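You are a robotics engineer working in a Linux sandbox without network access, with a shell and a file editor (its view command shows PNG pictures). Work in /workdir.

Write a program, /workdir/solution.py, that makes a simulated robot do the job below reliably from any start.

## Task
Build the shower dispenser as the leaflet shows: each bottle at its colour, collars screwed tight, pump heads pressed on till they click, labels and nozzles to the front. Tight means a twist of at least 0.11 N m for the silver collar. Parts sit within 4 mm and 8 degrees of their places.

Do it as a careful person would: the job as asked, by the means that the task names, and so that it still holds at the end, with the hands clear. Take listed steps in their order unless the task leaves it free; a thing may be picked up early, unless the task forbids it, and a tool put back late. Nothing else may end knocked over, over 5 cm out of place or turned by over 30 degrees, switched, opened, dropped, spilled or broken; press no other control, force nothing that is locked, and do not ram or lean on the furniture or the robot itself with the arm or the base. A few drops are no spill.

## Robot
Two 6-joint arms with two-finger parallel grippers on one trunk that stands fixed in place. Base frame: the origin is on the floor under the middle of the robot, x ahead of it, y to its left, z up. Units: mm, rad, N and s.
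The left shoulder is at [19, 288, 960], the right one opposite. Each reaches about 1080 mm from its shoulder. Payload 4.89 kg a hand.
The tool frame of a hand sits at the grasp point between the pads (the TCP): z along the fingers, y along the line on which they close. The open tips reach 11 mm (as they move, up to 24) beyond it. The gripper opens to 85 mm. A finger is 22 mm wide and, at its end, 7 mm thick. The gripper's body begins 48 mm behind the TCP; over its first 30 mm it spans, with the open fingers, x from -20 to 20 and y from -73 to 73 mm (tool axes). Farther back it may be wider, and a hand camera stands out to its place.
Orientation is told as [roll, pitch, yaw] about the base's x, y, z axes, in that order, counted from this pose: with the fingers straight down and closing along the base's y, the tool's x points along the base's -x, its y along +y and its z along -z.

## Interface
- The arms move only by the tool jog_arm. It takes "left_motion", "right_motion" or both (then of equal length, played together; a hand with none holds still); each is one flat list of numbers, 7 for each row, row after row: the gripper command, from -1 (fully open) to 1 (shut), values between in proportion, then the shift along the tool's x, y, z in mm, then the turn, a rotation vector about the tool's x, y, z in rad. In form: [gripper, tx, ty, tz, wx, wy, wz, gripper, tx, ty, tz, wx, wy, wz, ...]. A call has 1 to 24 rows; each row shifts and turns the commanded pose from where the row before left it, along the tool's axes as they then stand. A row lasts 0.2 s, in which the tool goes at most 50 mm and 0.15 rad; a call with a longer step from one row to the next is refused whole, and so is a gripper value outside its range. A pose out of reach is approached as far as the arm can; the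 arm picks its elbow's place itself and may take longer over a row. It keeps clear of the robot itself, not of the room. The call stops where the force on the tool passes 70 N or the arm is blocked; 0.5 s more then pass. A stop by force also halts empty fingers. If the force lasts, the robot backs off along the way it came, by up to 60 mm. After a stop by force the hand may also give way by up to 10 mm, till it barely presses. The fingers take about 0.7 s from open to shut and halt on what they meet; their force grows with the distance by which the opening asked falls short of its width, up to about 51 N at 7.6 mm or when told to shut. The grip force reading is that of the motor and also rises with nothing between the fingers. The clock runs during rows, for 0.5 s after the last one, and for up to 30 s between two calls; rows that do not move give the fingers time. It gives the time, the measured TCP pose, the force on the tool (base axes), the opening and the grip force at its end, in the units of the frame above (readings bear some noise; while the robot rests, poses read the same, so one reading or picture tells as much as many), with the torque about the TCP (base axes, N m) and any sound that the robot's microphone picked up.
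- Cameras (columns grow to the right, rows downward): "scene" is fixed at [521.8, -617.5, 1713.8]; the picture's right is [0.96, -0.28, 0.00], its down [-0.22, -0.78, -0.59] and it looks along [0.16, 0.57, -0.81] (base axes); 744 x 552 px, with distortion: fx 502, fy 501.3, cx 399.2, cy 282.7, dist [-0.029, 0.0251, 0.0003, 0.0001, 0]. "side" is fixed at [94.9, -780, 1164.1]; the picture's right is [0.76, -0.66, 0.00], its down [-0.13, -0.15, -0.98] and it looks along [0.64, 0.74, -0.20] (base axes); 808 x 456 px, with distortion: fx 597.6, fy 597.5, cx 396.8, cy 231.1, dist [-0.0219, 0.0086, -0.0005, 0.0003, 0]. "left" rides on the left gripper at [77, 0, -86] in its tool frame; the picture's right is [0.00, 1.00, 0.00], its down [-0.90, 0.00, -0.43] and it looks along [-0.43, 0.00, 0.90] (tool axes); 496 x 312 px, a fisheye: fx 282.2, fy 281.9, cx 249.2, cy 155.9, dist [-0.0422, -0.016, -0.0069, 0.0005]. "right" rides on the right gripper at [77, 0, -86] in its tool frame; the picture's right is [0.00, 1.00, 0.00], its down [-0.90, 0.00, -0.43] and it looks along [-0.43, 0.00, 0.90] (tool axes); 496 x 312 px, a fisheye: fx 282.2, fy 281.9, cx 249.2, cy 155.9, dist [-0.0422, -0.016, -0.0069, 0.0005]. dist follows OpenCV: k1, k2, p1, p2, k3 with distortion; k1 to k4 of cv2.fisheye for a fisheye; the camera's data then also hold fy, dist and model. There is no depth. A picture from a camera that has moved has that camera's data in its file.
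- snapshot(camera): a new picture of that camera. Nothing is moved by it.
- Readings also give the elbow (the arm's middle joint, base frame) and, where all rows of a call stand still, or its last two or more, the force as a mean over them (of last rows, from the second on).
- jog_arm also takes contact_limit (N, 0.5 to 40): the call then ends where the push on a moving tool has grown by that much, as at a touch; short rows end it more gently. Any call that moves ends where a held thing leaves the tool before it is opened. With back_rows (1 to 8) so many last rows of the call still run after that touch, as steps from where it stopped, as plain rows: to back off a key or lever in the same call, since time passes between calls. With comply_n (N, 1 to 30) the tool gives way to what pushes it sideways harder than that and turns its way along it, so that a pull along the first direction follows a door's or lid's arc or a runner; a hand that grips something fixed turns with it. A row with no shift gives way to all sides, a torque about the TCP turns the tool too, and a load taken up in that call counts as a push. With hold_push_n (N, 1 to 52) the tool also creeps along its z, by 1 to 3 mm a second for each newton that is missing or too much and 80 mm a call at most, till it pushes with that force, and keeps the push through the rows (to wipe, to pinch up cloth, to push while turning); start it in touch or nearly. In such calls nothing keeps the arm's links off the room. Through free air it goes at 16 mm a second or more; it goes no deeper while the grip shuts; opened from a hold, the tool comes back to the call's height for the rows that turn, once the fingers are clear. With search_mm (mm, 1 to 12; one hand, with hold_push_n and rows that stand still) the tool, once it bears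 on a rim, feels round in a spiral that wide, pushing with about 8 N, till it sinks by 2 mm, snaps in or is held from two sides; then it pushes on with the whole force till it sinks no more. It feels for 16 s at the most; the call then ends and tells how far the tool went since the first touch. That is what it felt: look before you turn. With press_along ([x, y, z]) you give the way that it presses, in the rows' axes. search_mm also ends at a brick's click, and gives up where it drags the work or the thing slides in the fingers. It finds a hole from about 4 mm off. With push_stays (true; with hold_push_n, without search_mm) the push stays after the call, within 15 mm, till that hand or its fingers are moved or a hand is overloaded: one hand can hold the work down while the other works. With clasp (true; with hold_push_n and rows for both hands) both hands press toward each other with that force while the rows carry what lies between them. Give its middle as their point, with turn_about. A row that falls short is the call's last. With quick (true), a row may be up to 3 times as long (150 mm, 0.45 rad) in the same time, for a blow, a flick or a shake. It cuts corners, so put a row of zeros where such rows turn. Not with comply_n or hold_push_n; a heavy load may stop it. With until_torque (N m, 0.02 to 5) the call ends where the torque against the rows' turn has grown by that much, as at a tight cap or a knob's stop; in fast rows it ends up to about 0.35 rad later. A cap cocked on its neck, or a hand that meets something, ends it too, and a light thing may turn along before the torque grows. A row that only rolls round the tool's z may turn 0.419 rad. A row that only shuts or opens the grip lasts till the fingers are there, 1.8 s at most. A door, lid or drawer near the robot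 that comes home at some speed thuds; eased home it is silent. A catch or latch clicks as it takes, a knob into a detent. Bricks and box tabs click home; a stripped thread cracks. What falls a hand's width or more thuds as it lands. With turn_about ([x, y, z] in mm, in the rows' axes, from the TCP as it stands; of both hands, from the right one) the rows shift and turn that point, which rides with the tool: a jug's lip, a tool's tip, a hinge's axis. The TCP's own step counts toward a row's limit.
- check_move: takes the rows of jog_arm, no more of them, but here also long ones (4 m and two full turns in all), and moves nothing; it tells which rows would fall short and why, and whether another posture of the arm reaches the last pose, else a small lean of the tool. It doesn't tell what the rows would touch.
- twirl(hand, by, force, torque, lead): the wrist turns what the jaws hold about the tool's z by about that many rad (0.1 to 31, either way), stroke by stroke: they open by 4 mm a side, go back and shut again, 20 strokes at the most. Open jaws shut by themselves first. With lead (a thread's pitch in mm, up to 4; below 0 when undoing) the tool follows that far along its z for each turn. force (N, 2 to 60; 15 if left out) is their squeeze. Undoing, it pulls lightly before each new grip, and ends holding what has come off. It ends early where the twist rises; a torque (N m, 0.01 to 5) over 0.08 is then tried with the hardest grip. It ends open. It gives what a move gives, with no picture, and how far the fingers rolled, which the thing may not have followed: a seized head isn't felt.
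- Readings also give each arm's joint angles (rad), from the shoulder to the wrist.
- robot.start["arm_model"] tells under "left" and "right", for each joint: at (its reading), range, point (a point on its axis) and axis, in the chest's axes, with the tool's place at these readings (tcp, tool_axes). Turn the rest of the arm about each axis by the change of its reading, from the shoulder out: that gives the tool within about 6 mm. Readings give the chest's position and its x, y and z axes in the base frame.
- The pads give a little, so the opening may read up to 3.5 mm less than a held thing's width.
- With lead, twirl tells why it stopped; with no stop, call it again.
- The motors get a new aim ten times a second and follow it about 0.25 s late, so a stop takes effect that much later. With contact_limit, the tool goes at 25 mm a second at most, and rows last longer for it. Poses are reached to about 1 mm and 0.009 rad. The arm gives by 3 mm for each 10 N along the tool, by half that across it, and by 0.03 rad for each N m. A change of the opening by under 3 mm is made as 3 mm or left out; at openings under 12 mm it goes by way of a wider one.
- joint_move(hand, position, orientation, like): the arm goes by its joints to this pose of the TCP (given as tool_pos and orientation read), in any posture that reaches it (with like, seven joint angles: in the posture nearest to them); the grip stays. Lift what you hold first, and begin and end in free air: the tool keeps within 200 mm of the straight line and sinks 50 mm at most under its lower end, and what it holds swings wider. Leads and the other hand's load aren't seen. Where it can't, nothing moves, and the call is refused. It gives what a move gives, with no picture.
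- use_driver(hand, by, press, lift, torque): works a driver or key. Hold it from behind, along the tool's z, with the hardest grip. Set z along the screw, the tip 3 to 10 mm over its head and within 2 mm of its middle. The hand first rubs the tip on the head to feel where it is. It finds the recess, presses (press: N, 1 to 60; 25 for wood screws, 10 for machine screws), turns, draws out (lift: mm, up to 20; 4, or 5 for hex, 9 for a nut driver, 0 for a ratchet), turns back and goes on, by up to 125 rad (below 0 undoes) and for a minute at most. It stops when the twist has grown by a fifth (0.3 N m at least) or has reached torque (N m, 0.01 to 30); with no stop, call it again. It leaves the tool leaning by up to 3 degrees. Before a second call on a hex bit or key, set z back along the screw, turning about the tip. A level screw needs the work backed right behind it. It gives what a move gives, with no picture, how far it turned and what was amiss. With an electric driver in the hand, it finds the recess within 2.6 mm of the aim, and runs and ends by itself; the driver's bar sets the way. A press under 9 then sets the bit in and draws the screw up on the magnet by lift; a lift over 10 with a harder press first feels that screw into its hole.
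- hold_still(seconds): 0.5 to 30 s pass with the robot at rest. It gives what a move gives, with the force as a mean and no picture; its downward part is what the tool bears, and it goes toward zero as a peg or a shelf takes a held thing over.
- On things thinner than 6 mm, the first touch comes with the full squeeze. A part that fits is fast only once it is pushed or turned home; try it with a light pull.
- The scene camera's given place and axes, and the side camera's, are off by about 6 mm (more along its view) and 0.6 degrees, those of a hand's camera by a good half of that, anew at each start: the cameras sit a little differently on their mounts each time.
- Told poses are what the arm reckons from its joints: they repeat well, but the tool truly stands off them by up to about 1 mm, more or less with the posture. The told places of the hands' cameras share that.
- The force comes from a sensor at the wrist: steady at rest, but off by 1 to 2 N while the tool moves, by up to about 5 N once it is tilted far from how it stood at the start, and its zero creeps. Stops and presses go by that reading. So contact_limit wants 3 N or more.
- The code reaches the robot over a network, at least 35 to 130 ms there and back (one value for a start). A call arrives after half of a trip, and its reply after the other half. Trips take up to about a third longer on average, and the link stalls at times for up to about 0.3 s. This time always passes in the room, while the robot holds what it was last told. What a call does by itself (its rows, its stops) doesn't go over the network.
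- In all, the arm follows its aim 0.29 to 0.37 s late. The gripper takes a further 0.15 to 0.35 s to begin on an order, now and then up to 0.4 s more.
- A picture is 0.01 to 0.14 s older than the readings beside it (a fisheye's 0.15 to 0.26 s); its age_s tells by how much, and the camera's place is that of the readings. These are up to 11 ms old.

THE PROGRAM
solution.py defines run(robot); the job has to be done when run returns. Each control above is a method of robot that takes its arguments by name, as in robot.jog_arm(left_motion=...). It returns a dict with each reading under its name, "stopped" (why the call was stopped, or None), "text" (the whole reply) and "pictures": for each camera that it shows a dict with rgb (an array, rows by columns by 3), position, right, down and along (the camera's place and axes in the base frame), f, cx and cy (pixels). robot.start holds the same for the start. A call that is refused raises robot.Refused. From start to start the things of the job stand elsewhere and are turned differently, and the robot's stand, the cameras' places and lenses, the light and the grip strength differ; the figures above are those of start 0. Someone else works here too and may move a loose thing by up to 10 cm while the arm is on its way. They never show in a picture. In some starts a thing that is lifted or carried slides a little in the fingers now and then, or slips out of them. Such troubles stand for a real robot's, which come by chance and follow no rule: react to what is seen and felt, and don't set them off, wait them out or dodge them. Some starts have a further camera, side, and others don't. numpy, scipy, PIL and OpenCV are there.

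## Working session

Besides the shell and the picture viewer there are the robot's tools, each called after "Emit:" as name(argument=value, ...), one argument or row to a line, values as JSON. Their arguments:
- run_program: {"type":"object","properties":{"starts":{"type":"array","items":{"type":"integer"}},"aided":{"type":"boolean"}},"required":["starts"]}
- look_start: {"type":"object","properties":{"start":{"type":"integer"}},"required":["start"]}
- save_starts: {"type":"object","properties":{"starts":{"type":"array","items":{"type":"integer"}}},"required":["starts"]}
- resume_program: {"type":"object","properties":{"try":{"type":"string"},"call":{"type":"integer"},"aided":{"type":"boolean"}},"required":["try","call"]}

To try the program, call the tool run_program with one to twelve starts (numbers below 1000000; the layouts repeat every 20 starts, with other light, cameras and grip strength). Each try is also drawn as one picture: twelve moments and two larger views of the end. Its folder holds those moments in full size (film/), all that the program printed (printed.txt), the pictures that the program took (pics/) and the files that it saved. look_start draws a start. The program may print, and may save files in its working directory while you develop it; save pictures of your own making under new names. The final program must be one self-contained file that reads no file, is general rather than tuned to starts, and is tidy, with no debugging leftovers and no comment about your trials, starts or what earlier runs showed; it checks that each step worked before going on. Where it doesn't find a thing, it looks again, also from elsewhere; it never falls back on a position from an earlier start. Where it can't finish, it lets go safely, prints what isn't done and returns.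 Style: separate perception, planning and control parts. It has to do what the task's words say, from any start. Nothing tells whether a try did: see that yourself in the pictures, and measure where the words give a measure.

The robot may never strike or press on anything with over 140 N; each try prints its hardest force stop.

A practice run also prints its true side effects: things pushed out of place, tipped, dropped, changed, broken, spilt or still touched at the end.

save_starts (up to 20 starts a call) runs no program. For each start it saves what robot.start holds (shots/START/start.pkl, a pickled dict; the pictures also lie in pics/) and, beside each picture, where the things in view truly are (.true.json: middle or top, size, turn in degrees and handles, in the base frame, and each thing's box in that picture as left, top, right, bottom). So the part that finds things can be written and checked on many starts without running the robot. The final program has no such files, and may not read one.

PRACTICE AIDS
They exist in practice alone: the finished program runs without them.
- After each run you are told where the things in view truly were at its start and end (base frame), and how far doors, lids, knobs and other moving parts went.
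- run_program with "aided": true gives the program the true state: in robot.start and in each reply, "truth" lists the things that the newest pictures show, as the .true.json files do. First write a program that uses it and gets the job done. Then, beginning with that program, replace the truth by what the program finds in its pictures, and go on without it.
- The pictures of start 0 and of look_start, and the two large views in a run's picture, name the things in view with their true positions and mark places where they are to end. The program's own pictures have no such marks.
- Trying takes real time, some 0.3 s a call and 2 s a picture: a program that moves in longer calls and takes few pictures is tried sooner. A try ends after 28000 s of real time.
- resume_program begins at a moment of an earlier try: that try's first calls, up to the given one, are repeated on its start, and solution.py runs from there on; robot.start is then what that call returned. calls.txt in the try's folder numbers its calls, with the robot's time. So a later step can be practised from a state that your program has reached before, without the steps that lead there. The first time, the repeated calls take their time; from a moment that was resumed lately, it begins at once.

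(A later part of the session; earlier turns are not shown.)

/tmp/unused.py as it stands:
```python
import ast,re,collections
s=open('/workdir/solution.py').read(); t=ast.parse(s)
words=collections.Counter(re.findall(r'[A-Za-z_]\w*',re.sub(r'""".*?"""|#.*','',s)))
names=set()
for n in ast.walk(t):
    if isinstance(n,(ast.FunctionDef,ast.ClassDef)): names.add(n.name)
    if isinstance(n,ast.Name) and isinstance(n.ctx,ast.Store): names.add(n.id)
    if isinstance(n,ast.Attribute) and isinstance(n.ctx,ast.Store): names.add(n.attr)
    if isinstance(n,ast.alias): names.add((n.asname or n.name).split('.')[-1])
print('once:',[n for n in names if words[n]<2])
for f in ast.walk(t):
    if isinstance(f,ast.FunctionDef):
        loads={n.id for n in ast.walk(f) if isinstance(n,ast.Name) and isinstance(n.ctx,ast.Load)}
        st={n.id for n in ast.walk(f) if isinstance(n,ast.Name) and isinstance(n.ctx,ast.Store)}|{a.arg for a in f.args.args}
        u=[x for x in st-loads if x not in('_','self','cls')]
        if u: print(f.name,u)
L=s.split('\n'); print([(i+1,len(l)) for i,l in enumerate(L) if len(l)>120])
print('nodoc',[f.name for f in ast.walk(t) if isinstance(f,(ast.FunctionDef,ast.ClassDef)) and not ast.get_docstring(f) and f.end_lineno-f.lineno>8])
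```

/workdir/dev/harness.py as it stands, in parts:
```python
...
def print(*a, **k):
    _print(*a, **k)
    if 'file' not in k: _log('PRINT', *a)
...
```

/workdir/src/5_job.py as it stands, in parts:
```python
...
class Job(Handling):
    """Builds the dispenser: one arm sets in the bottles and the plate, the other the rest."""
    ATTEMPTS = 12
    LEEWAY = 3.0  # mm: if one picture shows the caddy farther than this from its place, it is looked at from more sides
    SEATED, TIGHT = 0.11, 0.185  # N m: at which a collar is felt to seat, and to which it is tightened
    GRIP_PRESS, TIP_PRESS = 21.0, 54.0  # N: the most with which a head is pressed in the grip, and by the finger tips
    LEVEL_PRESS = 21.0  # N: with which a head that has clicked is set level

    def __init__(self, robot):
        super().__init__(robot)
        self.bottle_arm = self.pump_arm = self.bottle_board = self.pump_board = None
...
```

View /workdir/v/m.png

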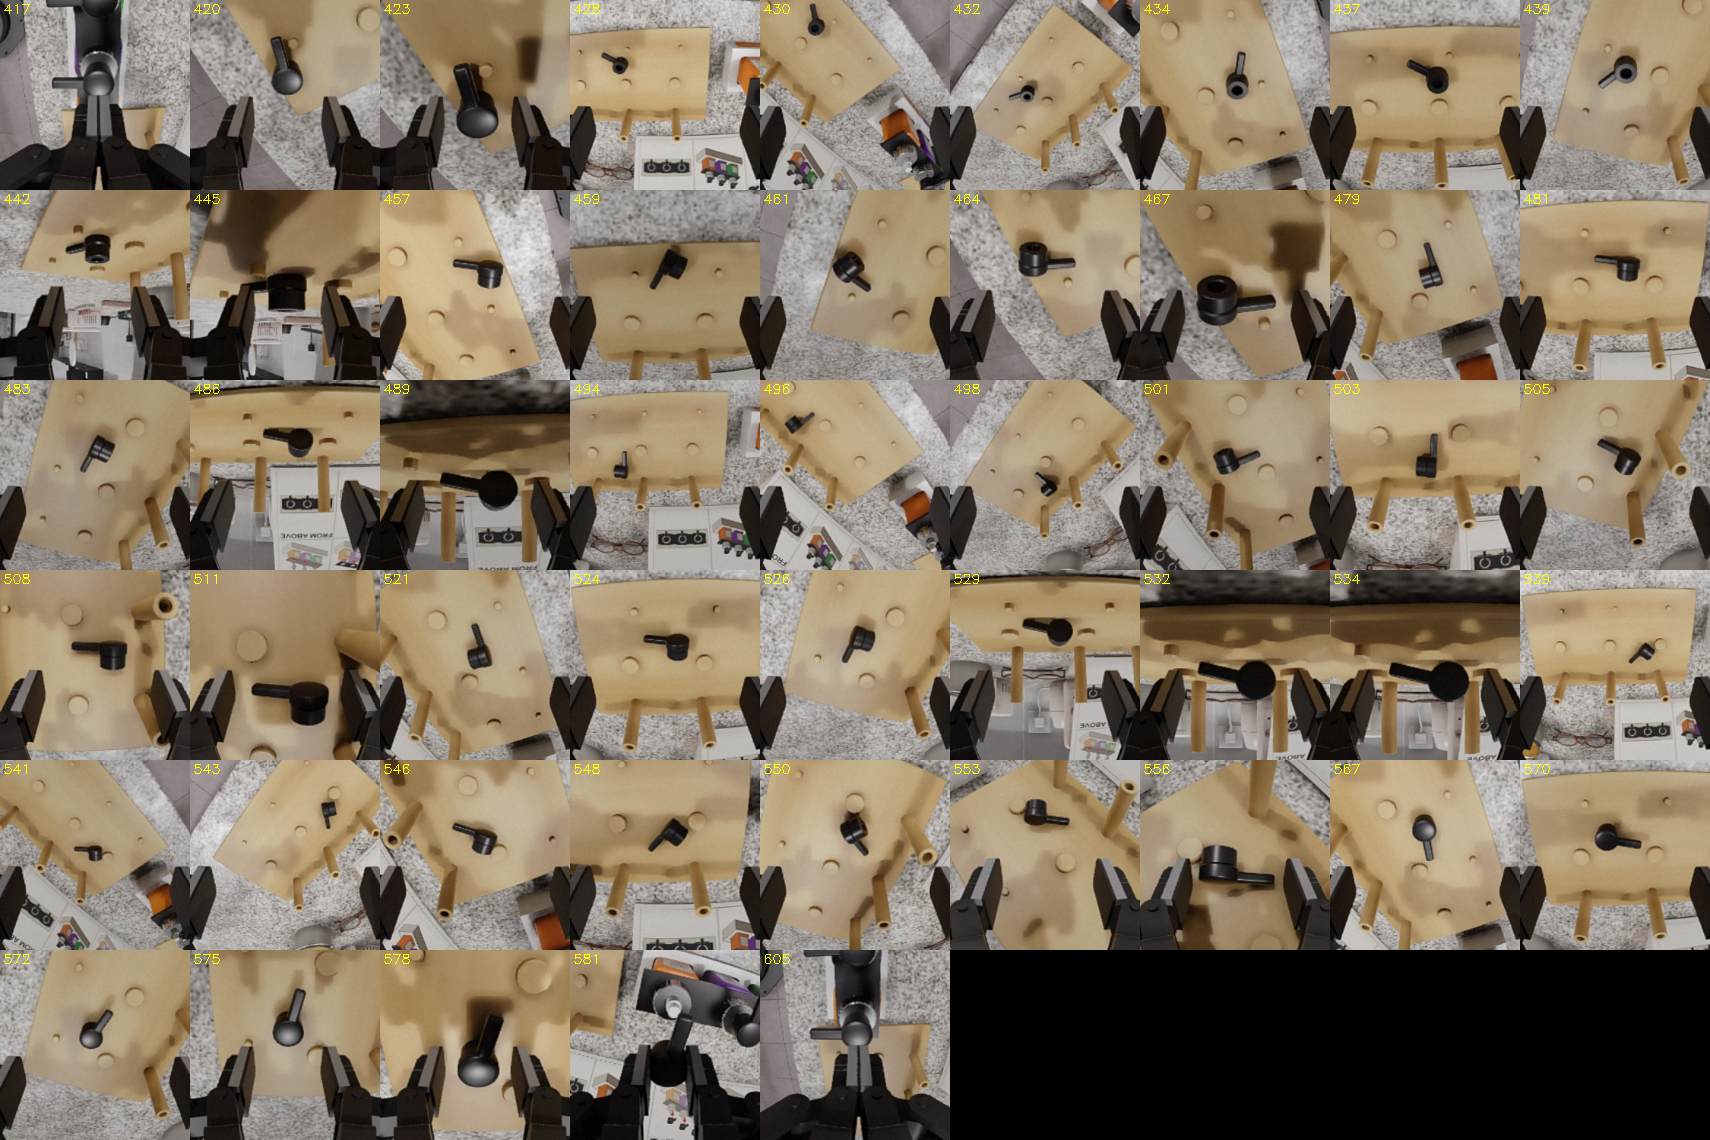

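```bash
cd /workdir && python3 - <<'E'
import glob,re,collections
rows=[]
for f in sorted(glob.glob('runs/0[123][0-9]_start*/log.txt')):
    if f[5:8]<'016': continue
    L=open(f).read().split('\n')
    for i,l in enumerate(L):
        m=re.search(r'took pump head w ([\d.]+) yaw (\S+) lean (\d+) cost (\d+) at \[(.*)\]',l)
        if m and (float(m[1])>30 or int(m[3])>5):
            nxt=[]
            for k in L[i+1:i+12]:
                if 'took ' in k: break
                if 'SLIP' in k or 'DROP' in k: nxt.append(k.split(' ',1)[1][:4]); break
                if 'sight pump head' in k: t=re.search(r' t(\d+) ',k); nxt.append('tilt'+(t[1] if t else '?')); break
                if 'lowered' in k: nxt.append('lowered'); break
            rows.append((int(m[3]),float(m[1]),m[2],m[5].split()[-1],f[5:18],l.split()[0],nxt))
for r in sorted(rows): print(*r)
E
sed -n '/^HEAD = /,/^[A-Z]/p' src/1_geometry.py; sed -n '/^class GraspPlanner/,/^def plan_/p' src/3_planning.py
```

```text
0 45.1 -126 873.8 025_start157/ 798s ['tilt95']
0 45.1 147 863.4 027_start98/l 1006s ['tilt84']
0 45.1 66 870.3 027_start98/l 1343s ['tilt86']
0 45.2 -61 869.8 027_start83/l 884s ['tilt94']
0 45.2 97 869.6 026_start83/l 1731s ['tilt83']
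0 45.5 13 870.6 027_start86/l 1280s ['tilt86']
1 45.2 -29 862.7 026_start90/l 981s ['tilt83']
20 21.6 50 881.5 025_start171/ 876s ['tilt85']
20 22.1 -105 877.4 025_start143/ 848s ['tilt86']
20 22.4 -91 872.3 026_start84/l 703s ['tilt0']
20 22.5 -62 876.6 026_start89/l 1255s ['tilt0']
20 22.5 45 880.8 027_start86/l 847s ['tilt86']
20 22.9 -61 875.1 027_start85/l 1182s ['tilt86']
20 22.9 60 873.1 027_start81/l 1068s ['tilt0']
20 22.9 60 873.8 027_start81/l 1179s ['tilt0']
20 22.9 91 866.9 027_start85/l 808s ['tilt0']
20 45.1 77 866.8 027_start85/l 1040s ['tilt0']
20 45.2 -92 864.8 026_start86/l 890s ['tilt98']
20 45.6 69 871.3 026_start89/l 985s ['tilt98']
35 20.9 -27 874.4 027_start85/l 1133s ['tilt95']
35 22.1 91 876.1 025_start135/ 985s ['tilt92']
35 22.7 71 874.5 025_start171/ 830s ['tilt95']
35 22.8 22 876.3 026_start83/l 1328s ['tilt86']
35 22.8 96 866.9 025_start135/ 714s ['tilt85']
35 45.1 -121 872.1 026_start85/l 1177s ['SLIP']
35 45.1 162 864.2 025_start163/ 950s ['tilt84']
35 45.2 -39 871.6 026_start90/l 1242s ['tilt0']
35 45.2 156 871.7 027_start86/l 1332s ['tilt0']
35 45.6 106 871.4 026_start89/l 1568s ['tilt0']
36 21.1 -69 876.9 026_start85/l 796s ['SLIP']
36 21.1 57 876.8 027_start85/l 1311s ['tilt96']
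36 21.5 50 876.4 027_start86/l 803s ['tilt94']
36 21.6 103 865.7 026_start85/l 751s ['tilt96']
36 22.5 119 874.4 026_start89/l 818s ['tilt94']
36 22.7 10 873.8 025_start157/ 746s ['tilt95']
36 22.8 -119 874. 027_start86/l 1228s ['tilt86']
36 22.8 89 866.3 027_start86/l 745s ['tilt95']
36 22.9 -38 874.2 027_start98/l 1292s ['tilt96']
36 22.9 15 873. 026_start89/l 1208s ['tilt28']
36 45.1 -112 872.8 025_start163/ 996s ['tilt0']
36 45.2 80 864.6 027_start86/l 1145s ['tilt?']
45 45.2 -1 870.2 027_start83/l 931s ['tilt0']
46 22.1 109 874.3 025_start135/ 764s ['tilt83']
46 22.8 131 872.6 025_start168/ 852s ['tilt97']
46 22.8 150 872.7 026_start83/l 1679s ['tilt97']
46 22.9 -57 865.4 026_start89/l 1513s ['tilt86']
46 22.9 -97 872.7 026_start85/l 1125s ['tilt84']
46 22.9 30 873. 026_start85/l 914s ['tilt97']
46 22.9 63 865. 027_start85/l 1520s ['tilt84']
46 22.9 95 867.6 027_start98/l 754s ['tilt83']
46 44.8 18 871.5 026_start86/l 944s ['tilt0']
46 45.1 -159 870.9 026_start85/l 968s ['tilt0']
46 45.1 -21 871. 027_start98/l 804s ['tilt0']
46 45.1 -46 870.8 027_start85/l 1359s ['tilt0']
46 45.1 115 871.3 027_start85/l 1571s ['tilt0']
46 45.1 119 869.6 025_start168/ 904s ['tilt0']
46 45.1 17 871. 027_start98/l 1118s ['tilt0']
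46 45.1 179 872. 025_start157/ 849s ['tilt0']
46 45.1 22 869.2 026_start89/l 1035s ['tilt0']
46 45.2 -0 869.8 026_start83/l 1781s ['tilt0']
46 45.2 -105 871.7 026_start84/l 858s ['tilt0']
46 45.2 -134 870.6 027_start86/l 903s ['tilt0']
46 45.2 12 870.1 020_start77/l 1227s ['tilt0']
46 45.5 -82 869.8 027_start86/l 1489s ['tilt0']
46 45.5 168 862.1 026_start84/l 1041s ['tilt0']
46 45.5 3 870.6 026_start90/l 1028s ['tilt0']
46 45.6 -135 870.1 026_start83/l 1377s ['tilt0']
46 46.0 -13 870.7 027_start98/l 1389s ['tilt0']
54 22.8 -108 870.2 026_start90/l 1190s ['tilt87']
54 45.1 -136 872.3 025_start143/ 960s ['tilt0']
54 45.1 135 870.9 025_start171/ 928s ['tilt0']
54 45.2 111 870. 025_start135/ 1041s ['tilt0']
55 22.7 143 864.3 025_start143/ 675s ['tilt95']
55 22.8 96 864.5 027_start83/l 837s ['tilt96']
55 22.9 -127 871.1 017_start72/l 744s ['tilt0']
HEAD = Kind("pump head", _head, _head_marks, period=_full, width=22.6, hold=3.0,
            grips=[(side * _quarter + skew, 10 * abs(skew) + 4 * (side < 0))
                   for side in (1, -1) for skew in (0, -0.25, 0.25, -0.5, 0.5)],
            strays=[Look(turn * EY, _full, _head_marks) for turn in (np.pi, _quarter, -_quarter)],
            pinches=[Pinch((0, 0, 11), 22.6), Pinch((0, -11.6, 16), 45.8, (EY,))])


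def skin(kind, pose):
    """Points all over a part."""
    return place(pose, np.vstack([solid.skin for solid in kind.solids]))


def middle(kind, pose):
    points = skin(kind, pose)
    return (points.min(0) + points.max(0)) / 2


def resting(kind, pose, surface):
    """The pose moved up or down till the part lies on the surface."""
    if tilt(pose) < 1e-6:
        return at_height(pose, surface)
    return shifted(pose, (surface - skin(kind, pose)[:, 2].min()) * EZ)


def squeezed(pinch, held):
    """A part's pose in the tool frame once the pads have turned it square to them."""
    closing = held[1, :3]
    lines = [side * line for line in pinch.lines for side in (1, -1)] or [unit(closing * (1, 1, 0))]
    line = max(lines, key=lambda line: line @ closing)
    turn = unit(np.cross(line, closing)) * np.arccos(min(line @ closing, 1))
    return held @ frame(pinch.point, turn) @ frame(np.negative(pinch.point))


def gap_to(solids, pose, points):
    """About how far each point lies outside of the solids at this pose; below zero inside."""
    points = place(inverse(pose), points)
    return np.min([solid.gap(points) for solid in solids], axis=0)
class GraspPlanner:
    """Plans how an arm takes one part and brings it to its seat; with no seat, to a stopover on its board."""
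    HOVER, STEEPEST_LEAN = 55.0, 0.97
    CRAMPED = 30.0  # the cost above which a stopover is the better way

    def __init__(self, scene, reach, part, seat):
        self.scene, self.reach, self.part, self.kind, self.seat = scene, reach, part, part.kind, seat
        self.obstacles = scene.obstacles(part)
        self.board = max(scene.boards, key=lambda board: reach.outward * board.pose[1, 3])

    def plan(self):
        direct = self.direct()
        if direct and direct.cost < self.CRAMPED or not self.kind.pinches or not self.part.marks:
            return direct
        return self.by_pinch() or direct

    @classmethod
    def hover(cls, part, tool):
        """The pose behind a grasp from which the hand takes its last look."""
        return backed(tool, (skin(part.kind, part.pose)[:, 2].max() + cls.HOVER - tool[2, 3]) / np.cos(lean(tool)))

    def clearance(self, tool, opening):
        """The gap between the hand at this pose and all but the part."""
        near = self.obstacles[np.linalg.norm(self.obstacles - tool[:3, 3], axis=1) < 300]
        return gap_to(finger_solids(int(round(opening))) + PALM, tool, near).min(initial=99)

    def floor_gap(self, tool, opening):
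        """The height of the hand over what lies under it; its body counts as a little lower than it is."""
        fingers, palm = (place(tool, np.vstack([solid.points for solid in solids]))
                         for solids in (finger_solids(int(round(opening))), PALM))
        points = np.vstack([fingers, palm[::4] - 7 * EZ])
        return np.min(points[:, 2] - self.scene.surface(points))

    def allowed(self, tool):
        """Tells whether the arm gets there with its wrist up, and away from what stands behind and beside the work."""
        wrist, boards = place(tool, -self.reach.TOOL * EZ), np.array([board.pose[:2, 3] for board in self.scene.boards])
        near = np.minimum(boards.min(0) - (0, 150), tool[:2, 3])
        far = np.maximum(boards.max(0) + (40, 150), tool[:2, 3])
        inside = wrist[0] < far[0] + 25 and (near[1] - 25 < wrist[1] < far[1] + 25 or wrist[0] < near[0] - 130)
        return inside and self.reach.covers(tool) and self.reach.lowest_joint(tool) > self.scene.counter + 85

    def pick_cost(self, tool, width):
        """The cost of going in at this pose, and the opening to do it with."""
        if not self.allowed(tool):
            return np.inf, None
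        missed = sum(apart(tool, miss) < 12 and np.linalg.norm(turn_between(tool, miss)) < 0.3
                     for miss in self.scene.misses)
        way_in = [self.reach.pulled_in(shifted(self.hover(self.part, tool), rise * EZ)) for rise in (0, 50)]
        options = []
        for gap in (9.0, 4.5):
            opening = min(width + 2 * gap, FULLY_OPEN)
            if all(self.clearance(pose, opening) > 3 for pose in way_in):
                tightness = max(6 - self.clearance(tool, opening), 0)
                options.append((3 * tightness + 15 * (tightness > 6) + 2 * (gap < 9) + 20 * missed, opening))
        return min(options, default=(np.inf, None))

    def direct(self):
        """The best grasp from above, for a part that stands as it is to stand at its seat."""
        kind, part, grasps = self.kind, self.part, []
        if self.seat is None or tilt(part.pose) > (0.5 if kind is PLATE else 0.02):
            return None
        spins = [0, np.pi] if kind is PLATE else [0]
        if kind.period == 0:
            spins = np.arange(12) * np.pi / 6 - heading(part.pose)
        for spin, (turn, cost) in product(spins, kind.grips):
            pose, grip = part.pose @ upright(0, 0, 0, spin), tool_pose((0, 0, kind.hold + tip_reach(kind.width)), turn)
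            grip = backed(grip, max(1 - self.floor_gap(pose @ grip, kind.width), 0))
            tools = pose @ grip, self.seat @ grip
            if self.reach.covers(tools[1]):
                pick_cost, opening = self.pick_cost(tools[0], kind.width)
                backward = sum(4 * max(abs(heading(tool)) - 1.7, 0) + 0.2 * abs(heading(tool)) for tool in tools)
                turning = 0.5 * abs(heading(tools[0]) - heading(tools[1]))
                cost += pick_cost + backward + turning
                grasps.append(Grasp(pose, grip, inverse(grip), kind.width, opening, cost))
        return min((grasp for grasp in grasps if grasp.cost < np.inf), key=lambda grasp: grasp.cost, default=None)

    def by_pinch(self):
        """The best grasp that brings a fallen or hemmed-in part nearer to standing upright and free."""
        options = [option for pinch in self.kind.pinches for option in self.tippings(pinch)]
        for grasp, pitch, target in sorted(options, key=lambda option: option[0].cost)[:24]:
            planned = self.into_neck(grasp) if self.kind is PUMP and target == 0 else self.stop_over(grasp, pitch)
            if planned:
                return planned
        return None

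    def closing_headings(self, pinch):
        """Tool headings at which the pads meet two opposite sides of the part."""
        axis = self.part.pose[:3, 2]
        if not pinch.lines:
            return np.arctan2(axis[1], axis[0]) + np.arange(0, 2 * np.pi, np.pi if abs(axis[2]) < 0.85 else np.pi / 6)
        lines = [self.part.pose[:3, :3] @ line for line in pinch.lines]
        return [np.arctan2(y, x) + turn for x, y, z in lines if abs(z) < 0.72 for turn in (-np.pi / 2, np.pi / 2)]

    def holds(self, pinch, yaw, pitch):
        """Tool poses at which the pads cover the pinch point, each with a cost for how barely they do."""
        aimed, points = tool_pose(place(self.part.pose, pinch.point), yaw, pitch), skin(self.kind, self.part.pose)
        hand = finger_solids(int(pinch.width + 14)) + PALM
        for depth, aside in product((9, 6, 3.5, 2), (0, -4, 4, -7, 7, -9, 9)):
            tool = aimed @ frame((aside, 0, depth - tip_reach(pinch.width)))
            if self.floor_gap(tool, pinch.width) > 0.8 and gap_to(hand, tool, points).min() > 0.5:
                yield 16 / min(depth, 11 - abs(aside)) + 0.1 * abs(aside), tool

    def tippings(self, pinch):
        """Ways to take the part with a leaning tool and tip it: the grasp, the tool's new pitch, the part's tilt."""
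        pose = self.part.pose
        may_stand = self.kind is not PUMP or self.seat is not None
        tilts = [0] * may_stand + [-np.pi / 2, np.pi / 2, np.pi] * (self.kind is not PLATE)
        for yaw, pitch in product(self.closing_headings(pinch), (0, -0.35, 0.35, -0.62, 0.62, -0.8, 0.8, -0.95, 0.95)):
            leaning = np.arctan2(pose[:2, 2] @ (np.cos(yaw), np.sin(yaw)), pose[2, 2])
            targets = [(target, pitch + wrap(leaning - target)) for target in tilts]
            targets = [(target, after) for target, after in targets if abs(after) < self.STEEPEST_LEAN]
            holds = list(self.holds(pinch, yaw, pitch))
            for target, after in targets * bool(holds):
                cost, tool = min(((cost + self.sag(tool, pinch, after, target), tool) for cost, tool in holds),
                                 key=lambda hold: hold[0])
                pick_cost, opening = self.pick_cost(tool, pinch.width)
                held = squeezed(pinch, inverse(tool) @ pose)
                cost += pick_cost + 30 * abs(target) + 4 * (pitch ** 2 + after ** 2)
                if cost < np.inf:
                    cost += self.CRAMPED + 25 * np.linalg.norm(turn_between(tool @ held, pose))
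                    yield Grasp(pose, inverse(pose) @ tool, held, pinch.width, opening, cost), after, target

    def sag(self, tool, pinch, pitch, target):
        """Tells against a hold that leaves the fingers lower than the part once it is tipped."""
        if self.kind is PUMP and target == 0:
            return 0.0
        tipped = tool_pose((0, 0, 0), 0, pitch)
        tips = place(tipped, finger_solids(int(pinch.width))[0].points)[:, 2].min()
        return 2 * max(skin(self.kind, tipped @ inverse(tool) @ self.part.pose)[:, 2].min() + 1 - tips, 0)

    def into_neck(self, grasp):
        """Turns a pump's frame about its axis so that the leaning hand has room at the seat, with its camera on top."""
        def cost(spin):
            tool = self.seat @ spin @ inverse(grasp.held)
            fits = self.allowed(tool) and self.reach.covers(shifted(tool, 105 * EZ)) and tool[2, 0] > -0.1
            room = min(self.clearance(backed(tool, 4), grasp.opening), 4) if fits else -np.inf
            return -room - tool[0, 2] if room > 1 else np.inf

        spin = min((upright(0, 0, 0, k * np.pi / 12) for k in range(24)), key=cost)
        if cost(spin) == np.inf:
            return None
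        return grasp._replace(pose=grasp.pose @ inverse(spin), grip=spin @ grasp.grip, held=grasp.held @ inverse(spin))

    def stop_over(self, grasp, pitch):
        """Adds the freest place on the arm's board to a grasp; a part that lies there has its top toward the robot."""
        spots = []
        for x, y in product(range(-100, 101, 20), range(-60, 41, 20)):
            spot = place(self.board.pose, (x, y, BOARD_HEIGHT))
            room = np.linalg.norm(self.obstacles[:, :2] - spot[:2], axis=1).min()
            spots.append((0.05 * abs(x) + 0.1 * abs(y + 25) - min(room, 50), spot))
        best, lowest = None, np.inf
        for (cost, spot), yaw in product(sorted(spots, key=lambda entry: entry[0])[:16], np.arange(-8, 8) * np.pi / 8):
            pose = tool_pose((0, 0, 0), yaw, pitch) @ grasp.held
            pose = resting(self.kind, shifted(pose, spot - middle(self.kind, pose)), spot[2])
            tool = pose @ inverse(grasp.held)
            cost += 25 * pose[0, 2] - 10 * tool[0, 2] + 2 * abs(self.reach.roll(tool))
            on_board = np.mean(self.scene.surface(skin(self.kind, pose)) > self.scene.counter) > 0.9
            if cost < lowest and on_board and self.allowed(tool) and self.floor_gap(tool, grasp.width) > -6:
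                room = min(self.clearance(tool, grasp.opening), gap_to(self.kind.solids, pose, self.obstacles).min())
                if room > 3 and cost + max(12 - room, 0) < lowest:
                    best, lowest = grasp._replace(stopover=pose), cost + max(12 - room, 0)
        return best
```

```bash
cd /workdir && sed -i 's/    ATTEMPTS = 12/    ATTEMPTS = 20/' src/5_job.py && ./build.sh && cp solution.py dev/sol_037.py && diff solution.py dev/sol_036.py; python3 /tmp/unused.py; grep -n -i "start [0-9]\|trial\|truth\|pickle\|debug\|open(" solution.py; sed -n 1,28p solution.py
```

```text
2132 solution.py
1623c1623
<     ATTEMPTS = 20
---
>     ATTEMPTS = 12
once: []
[]
nodoc []
"""Assembles the three-bottle shower dispenser with two arms and their hand cameras.

The file has five parts, each of which builds on those before it:
  models      geometry, the gripper's shape, and the sizes and looks of the dispenser's parts
  perception  camera calibration, edge fits, tags and labels; the Scene holds what is believed to be where
  planning    reach, ways, the caddy's place and grasps
  control     Arm moves one arm; Handling finds, takes and places any part
  the job     the leaflet's steps, their checks and the recovery from upsets

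Lengths are in mm, angles in rad, forces in N. A pose is a 4 x 4 matrix in the base frame.
A part's frame sits in the middle of its foot, with z up and its front toward -y.
"""
from collections import namedtuple
from functools import lru_cache
from itertools import combinations, permutations, product

import cv2
import numpy as np
from scipy.optimize import least_squares
from scipy.spatial import ConvexHull
from scipy.spatial.transform import Rotation


class Trouble(Exception):
    """A step could not be done."""


# ======================================================================================
```

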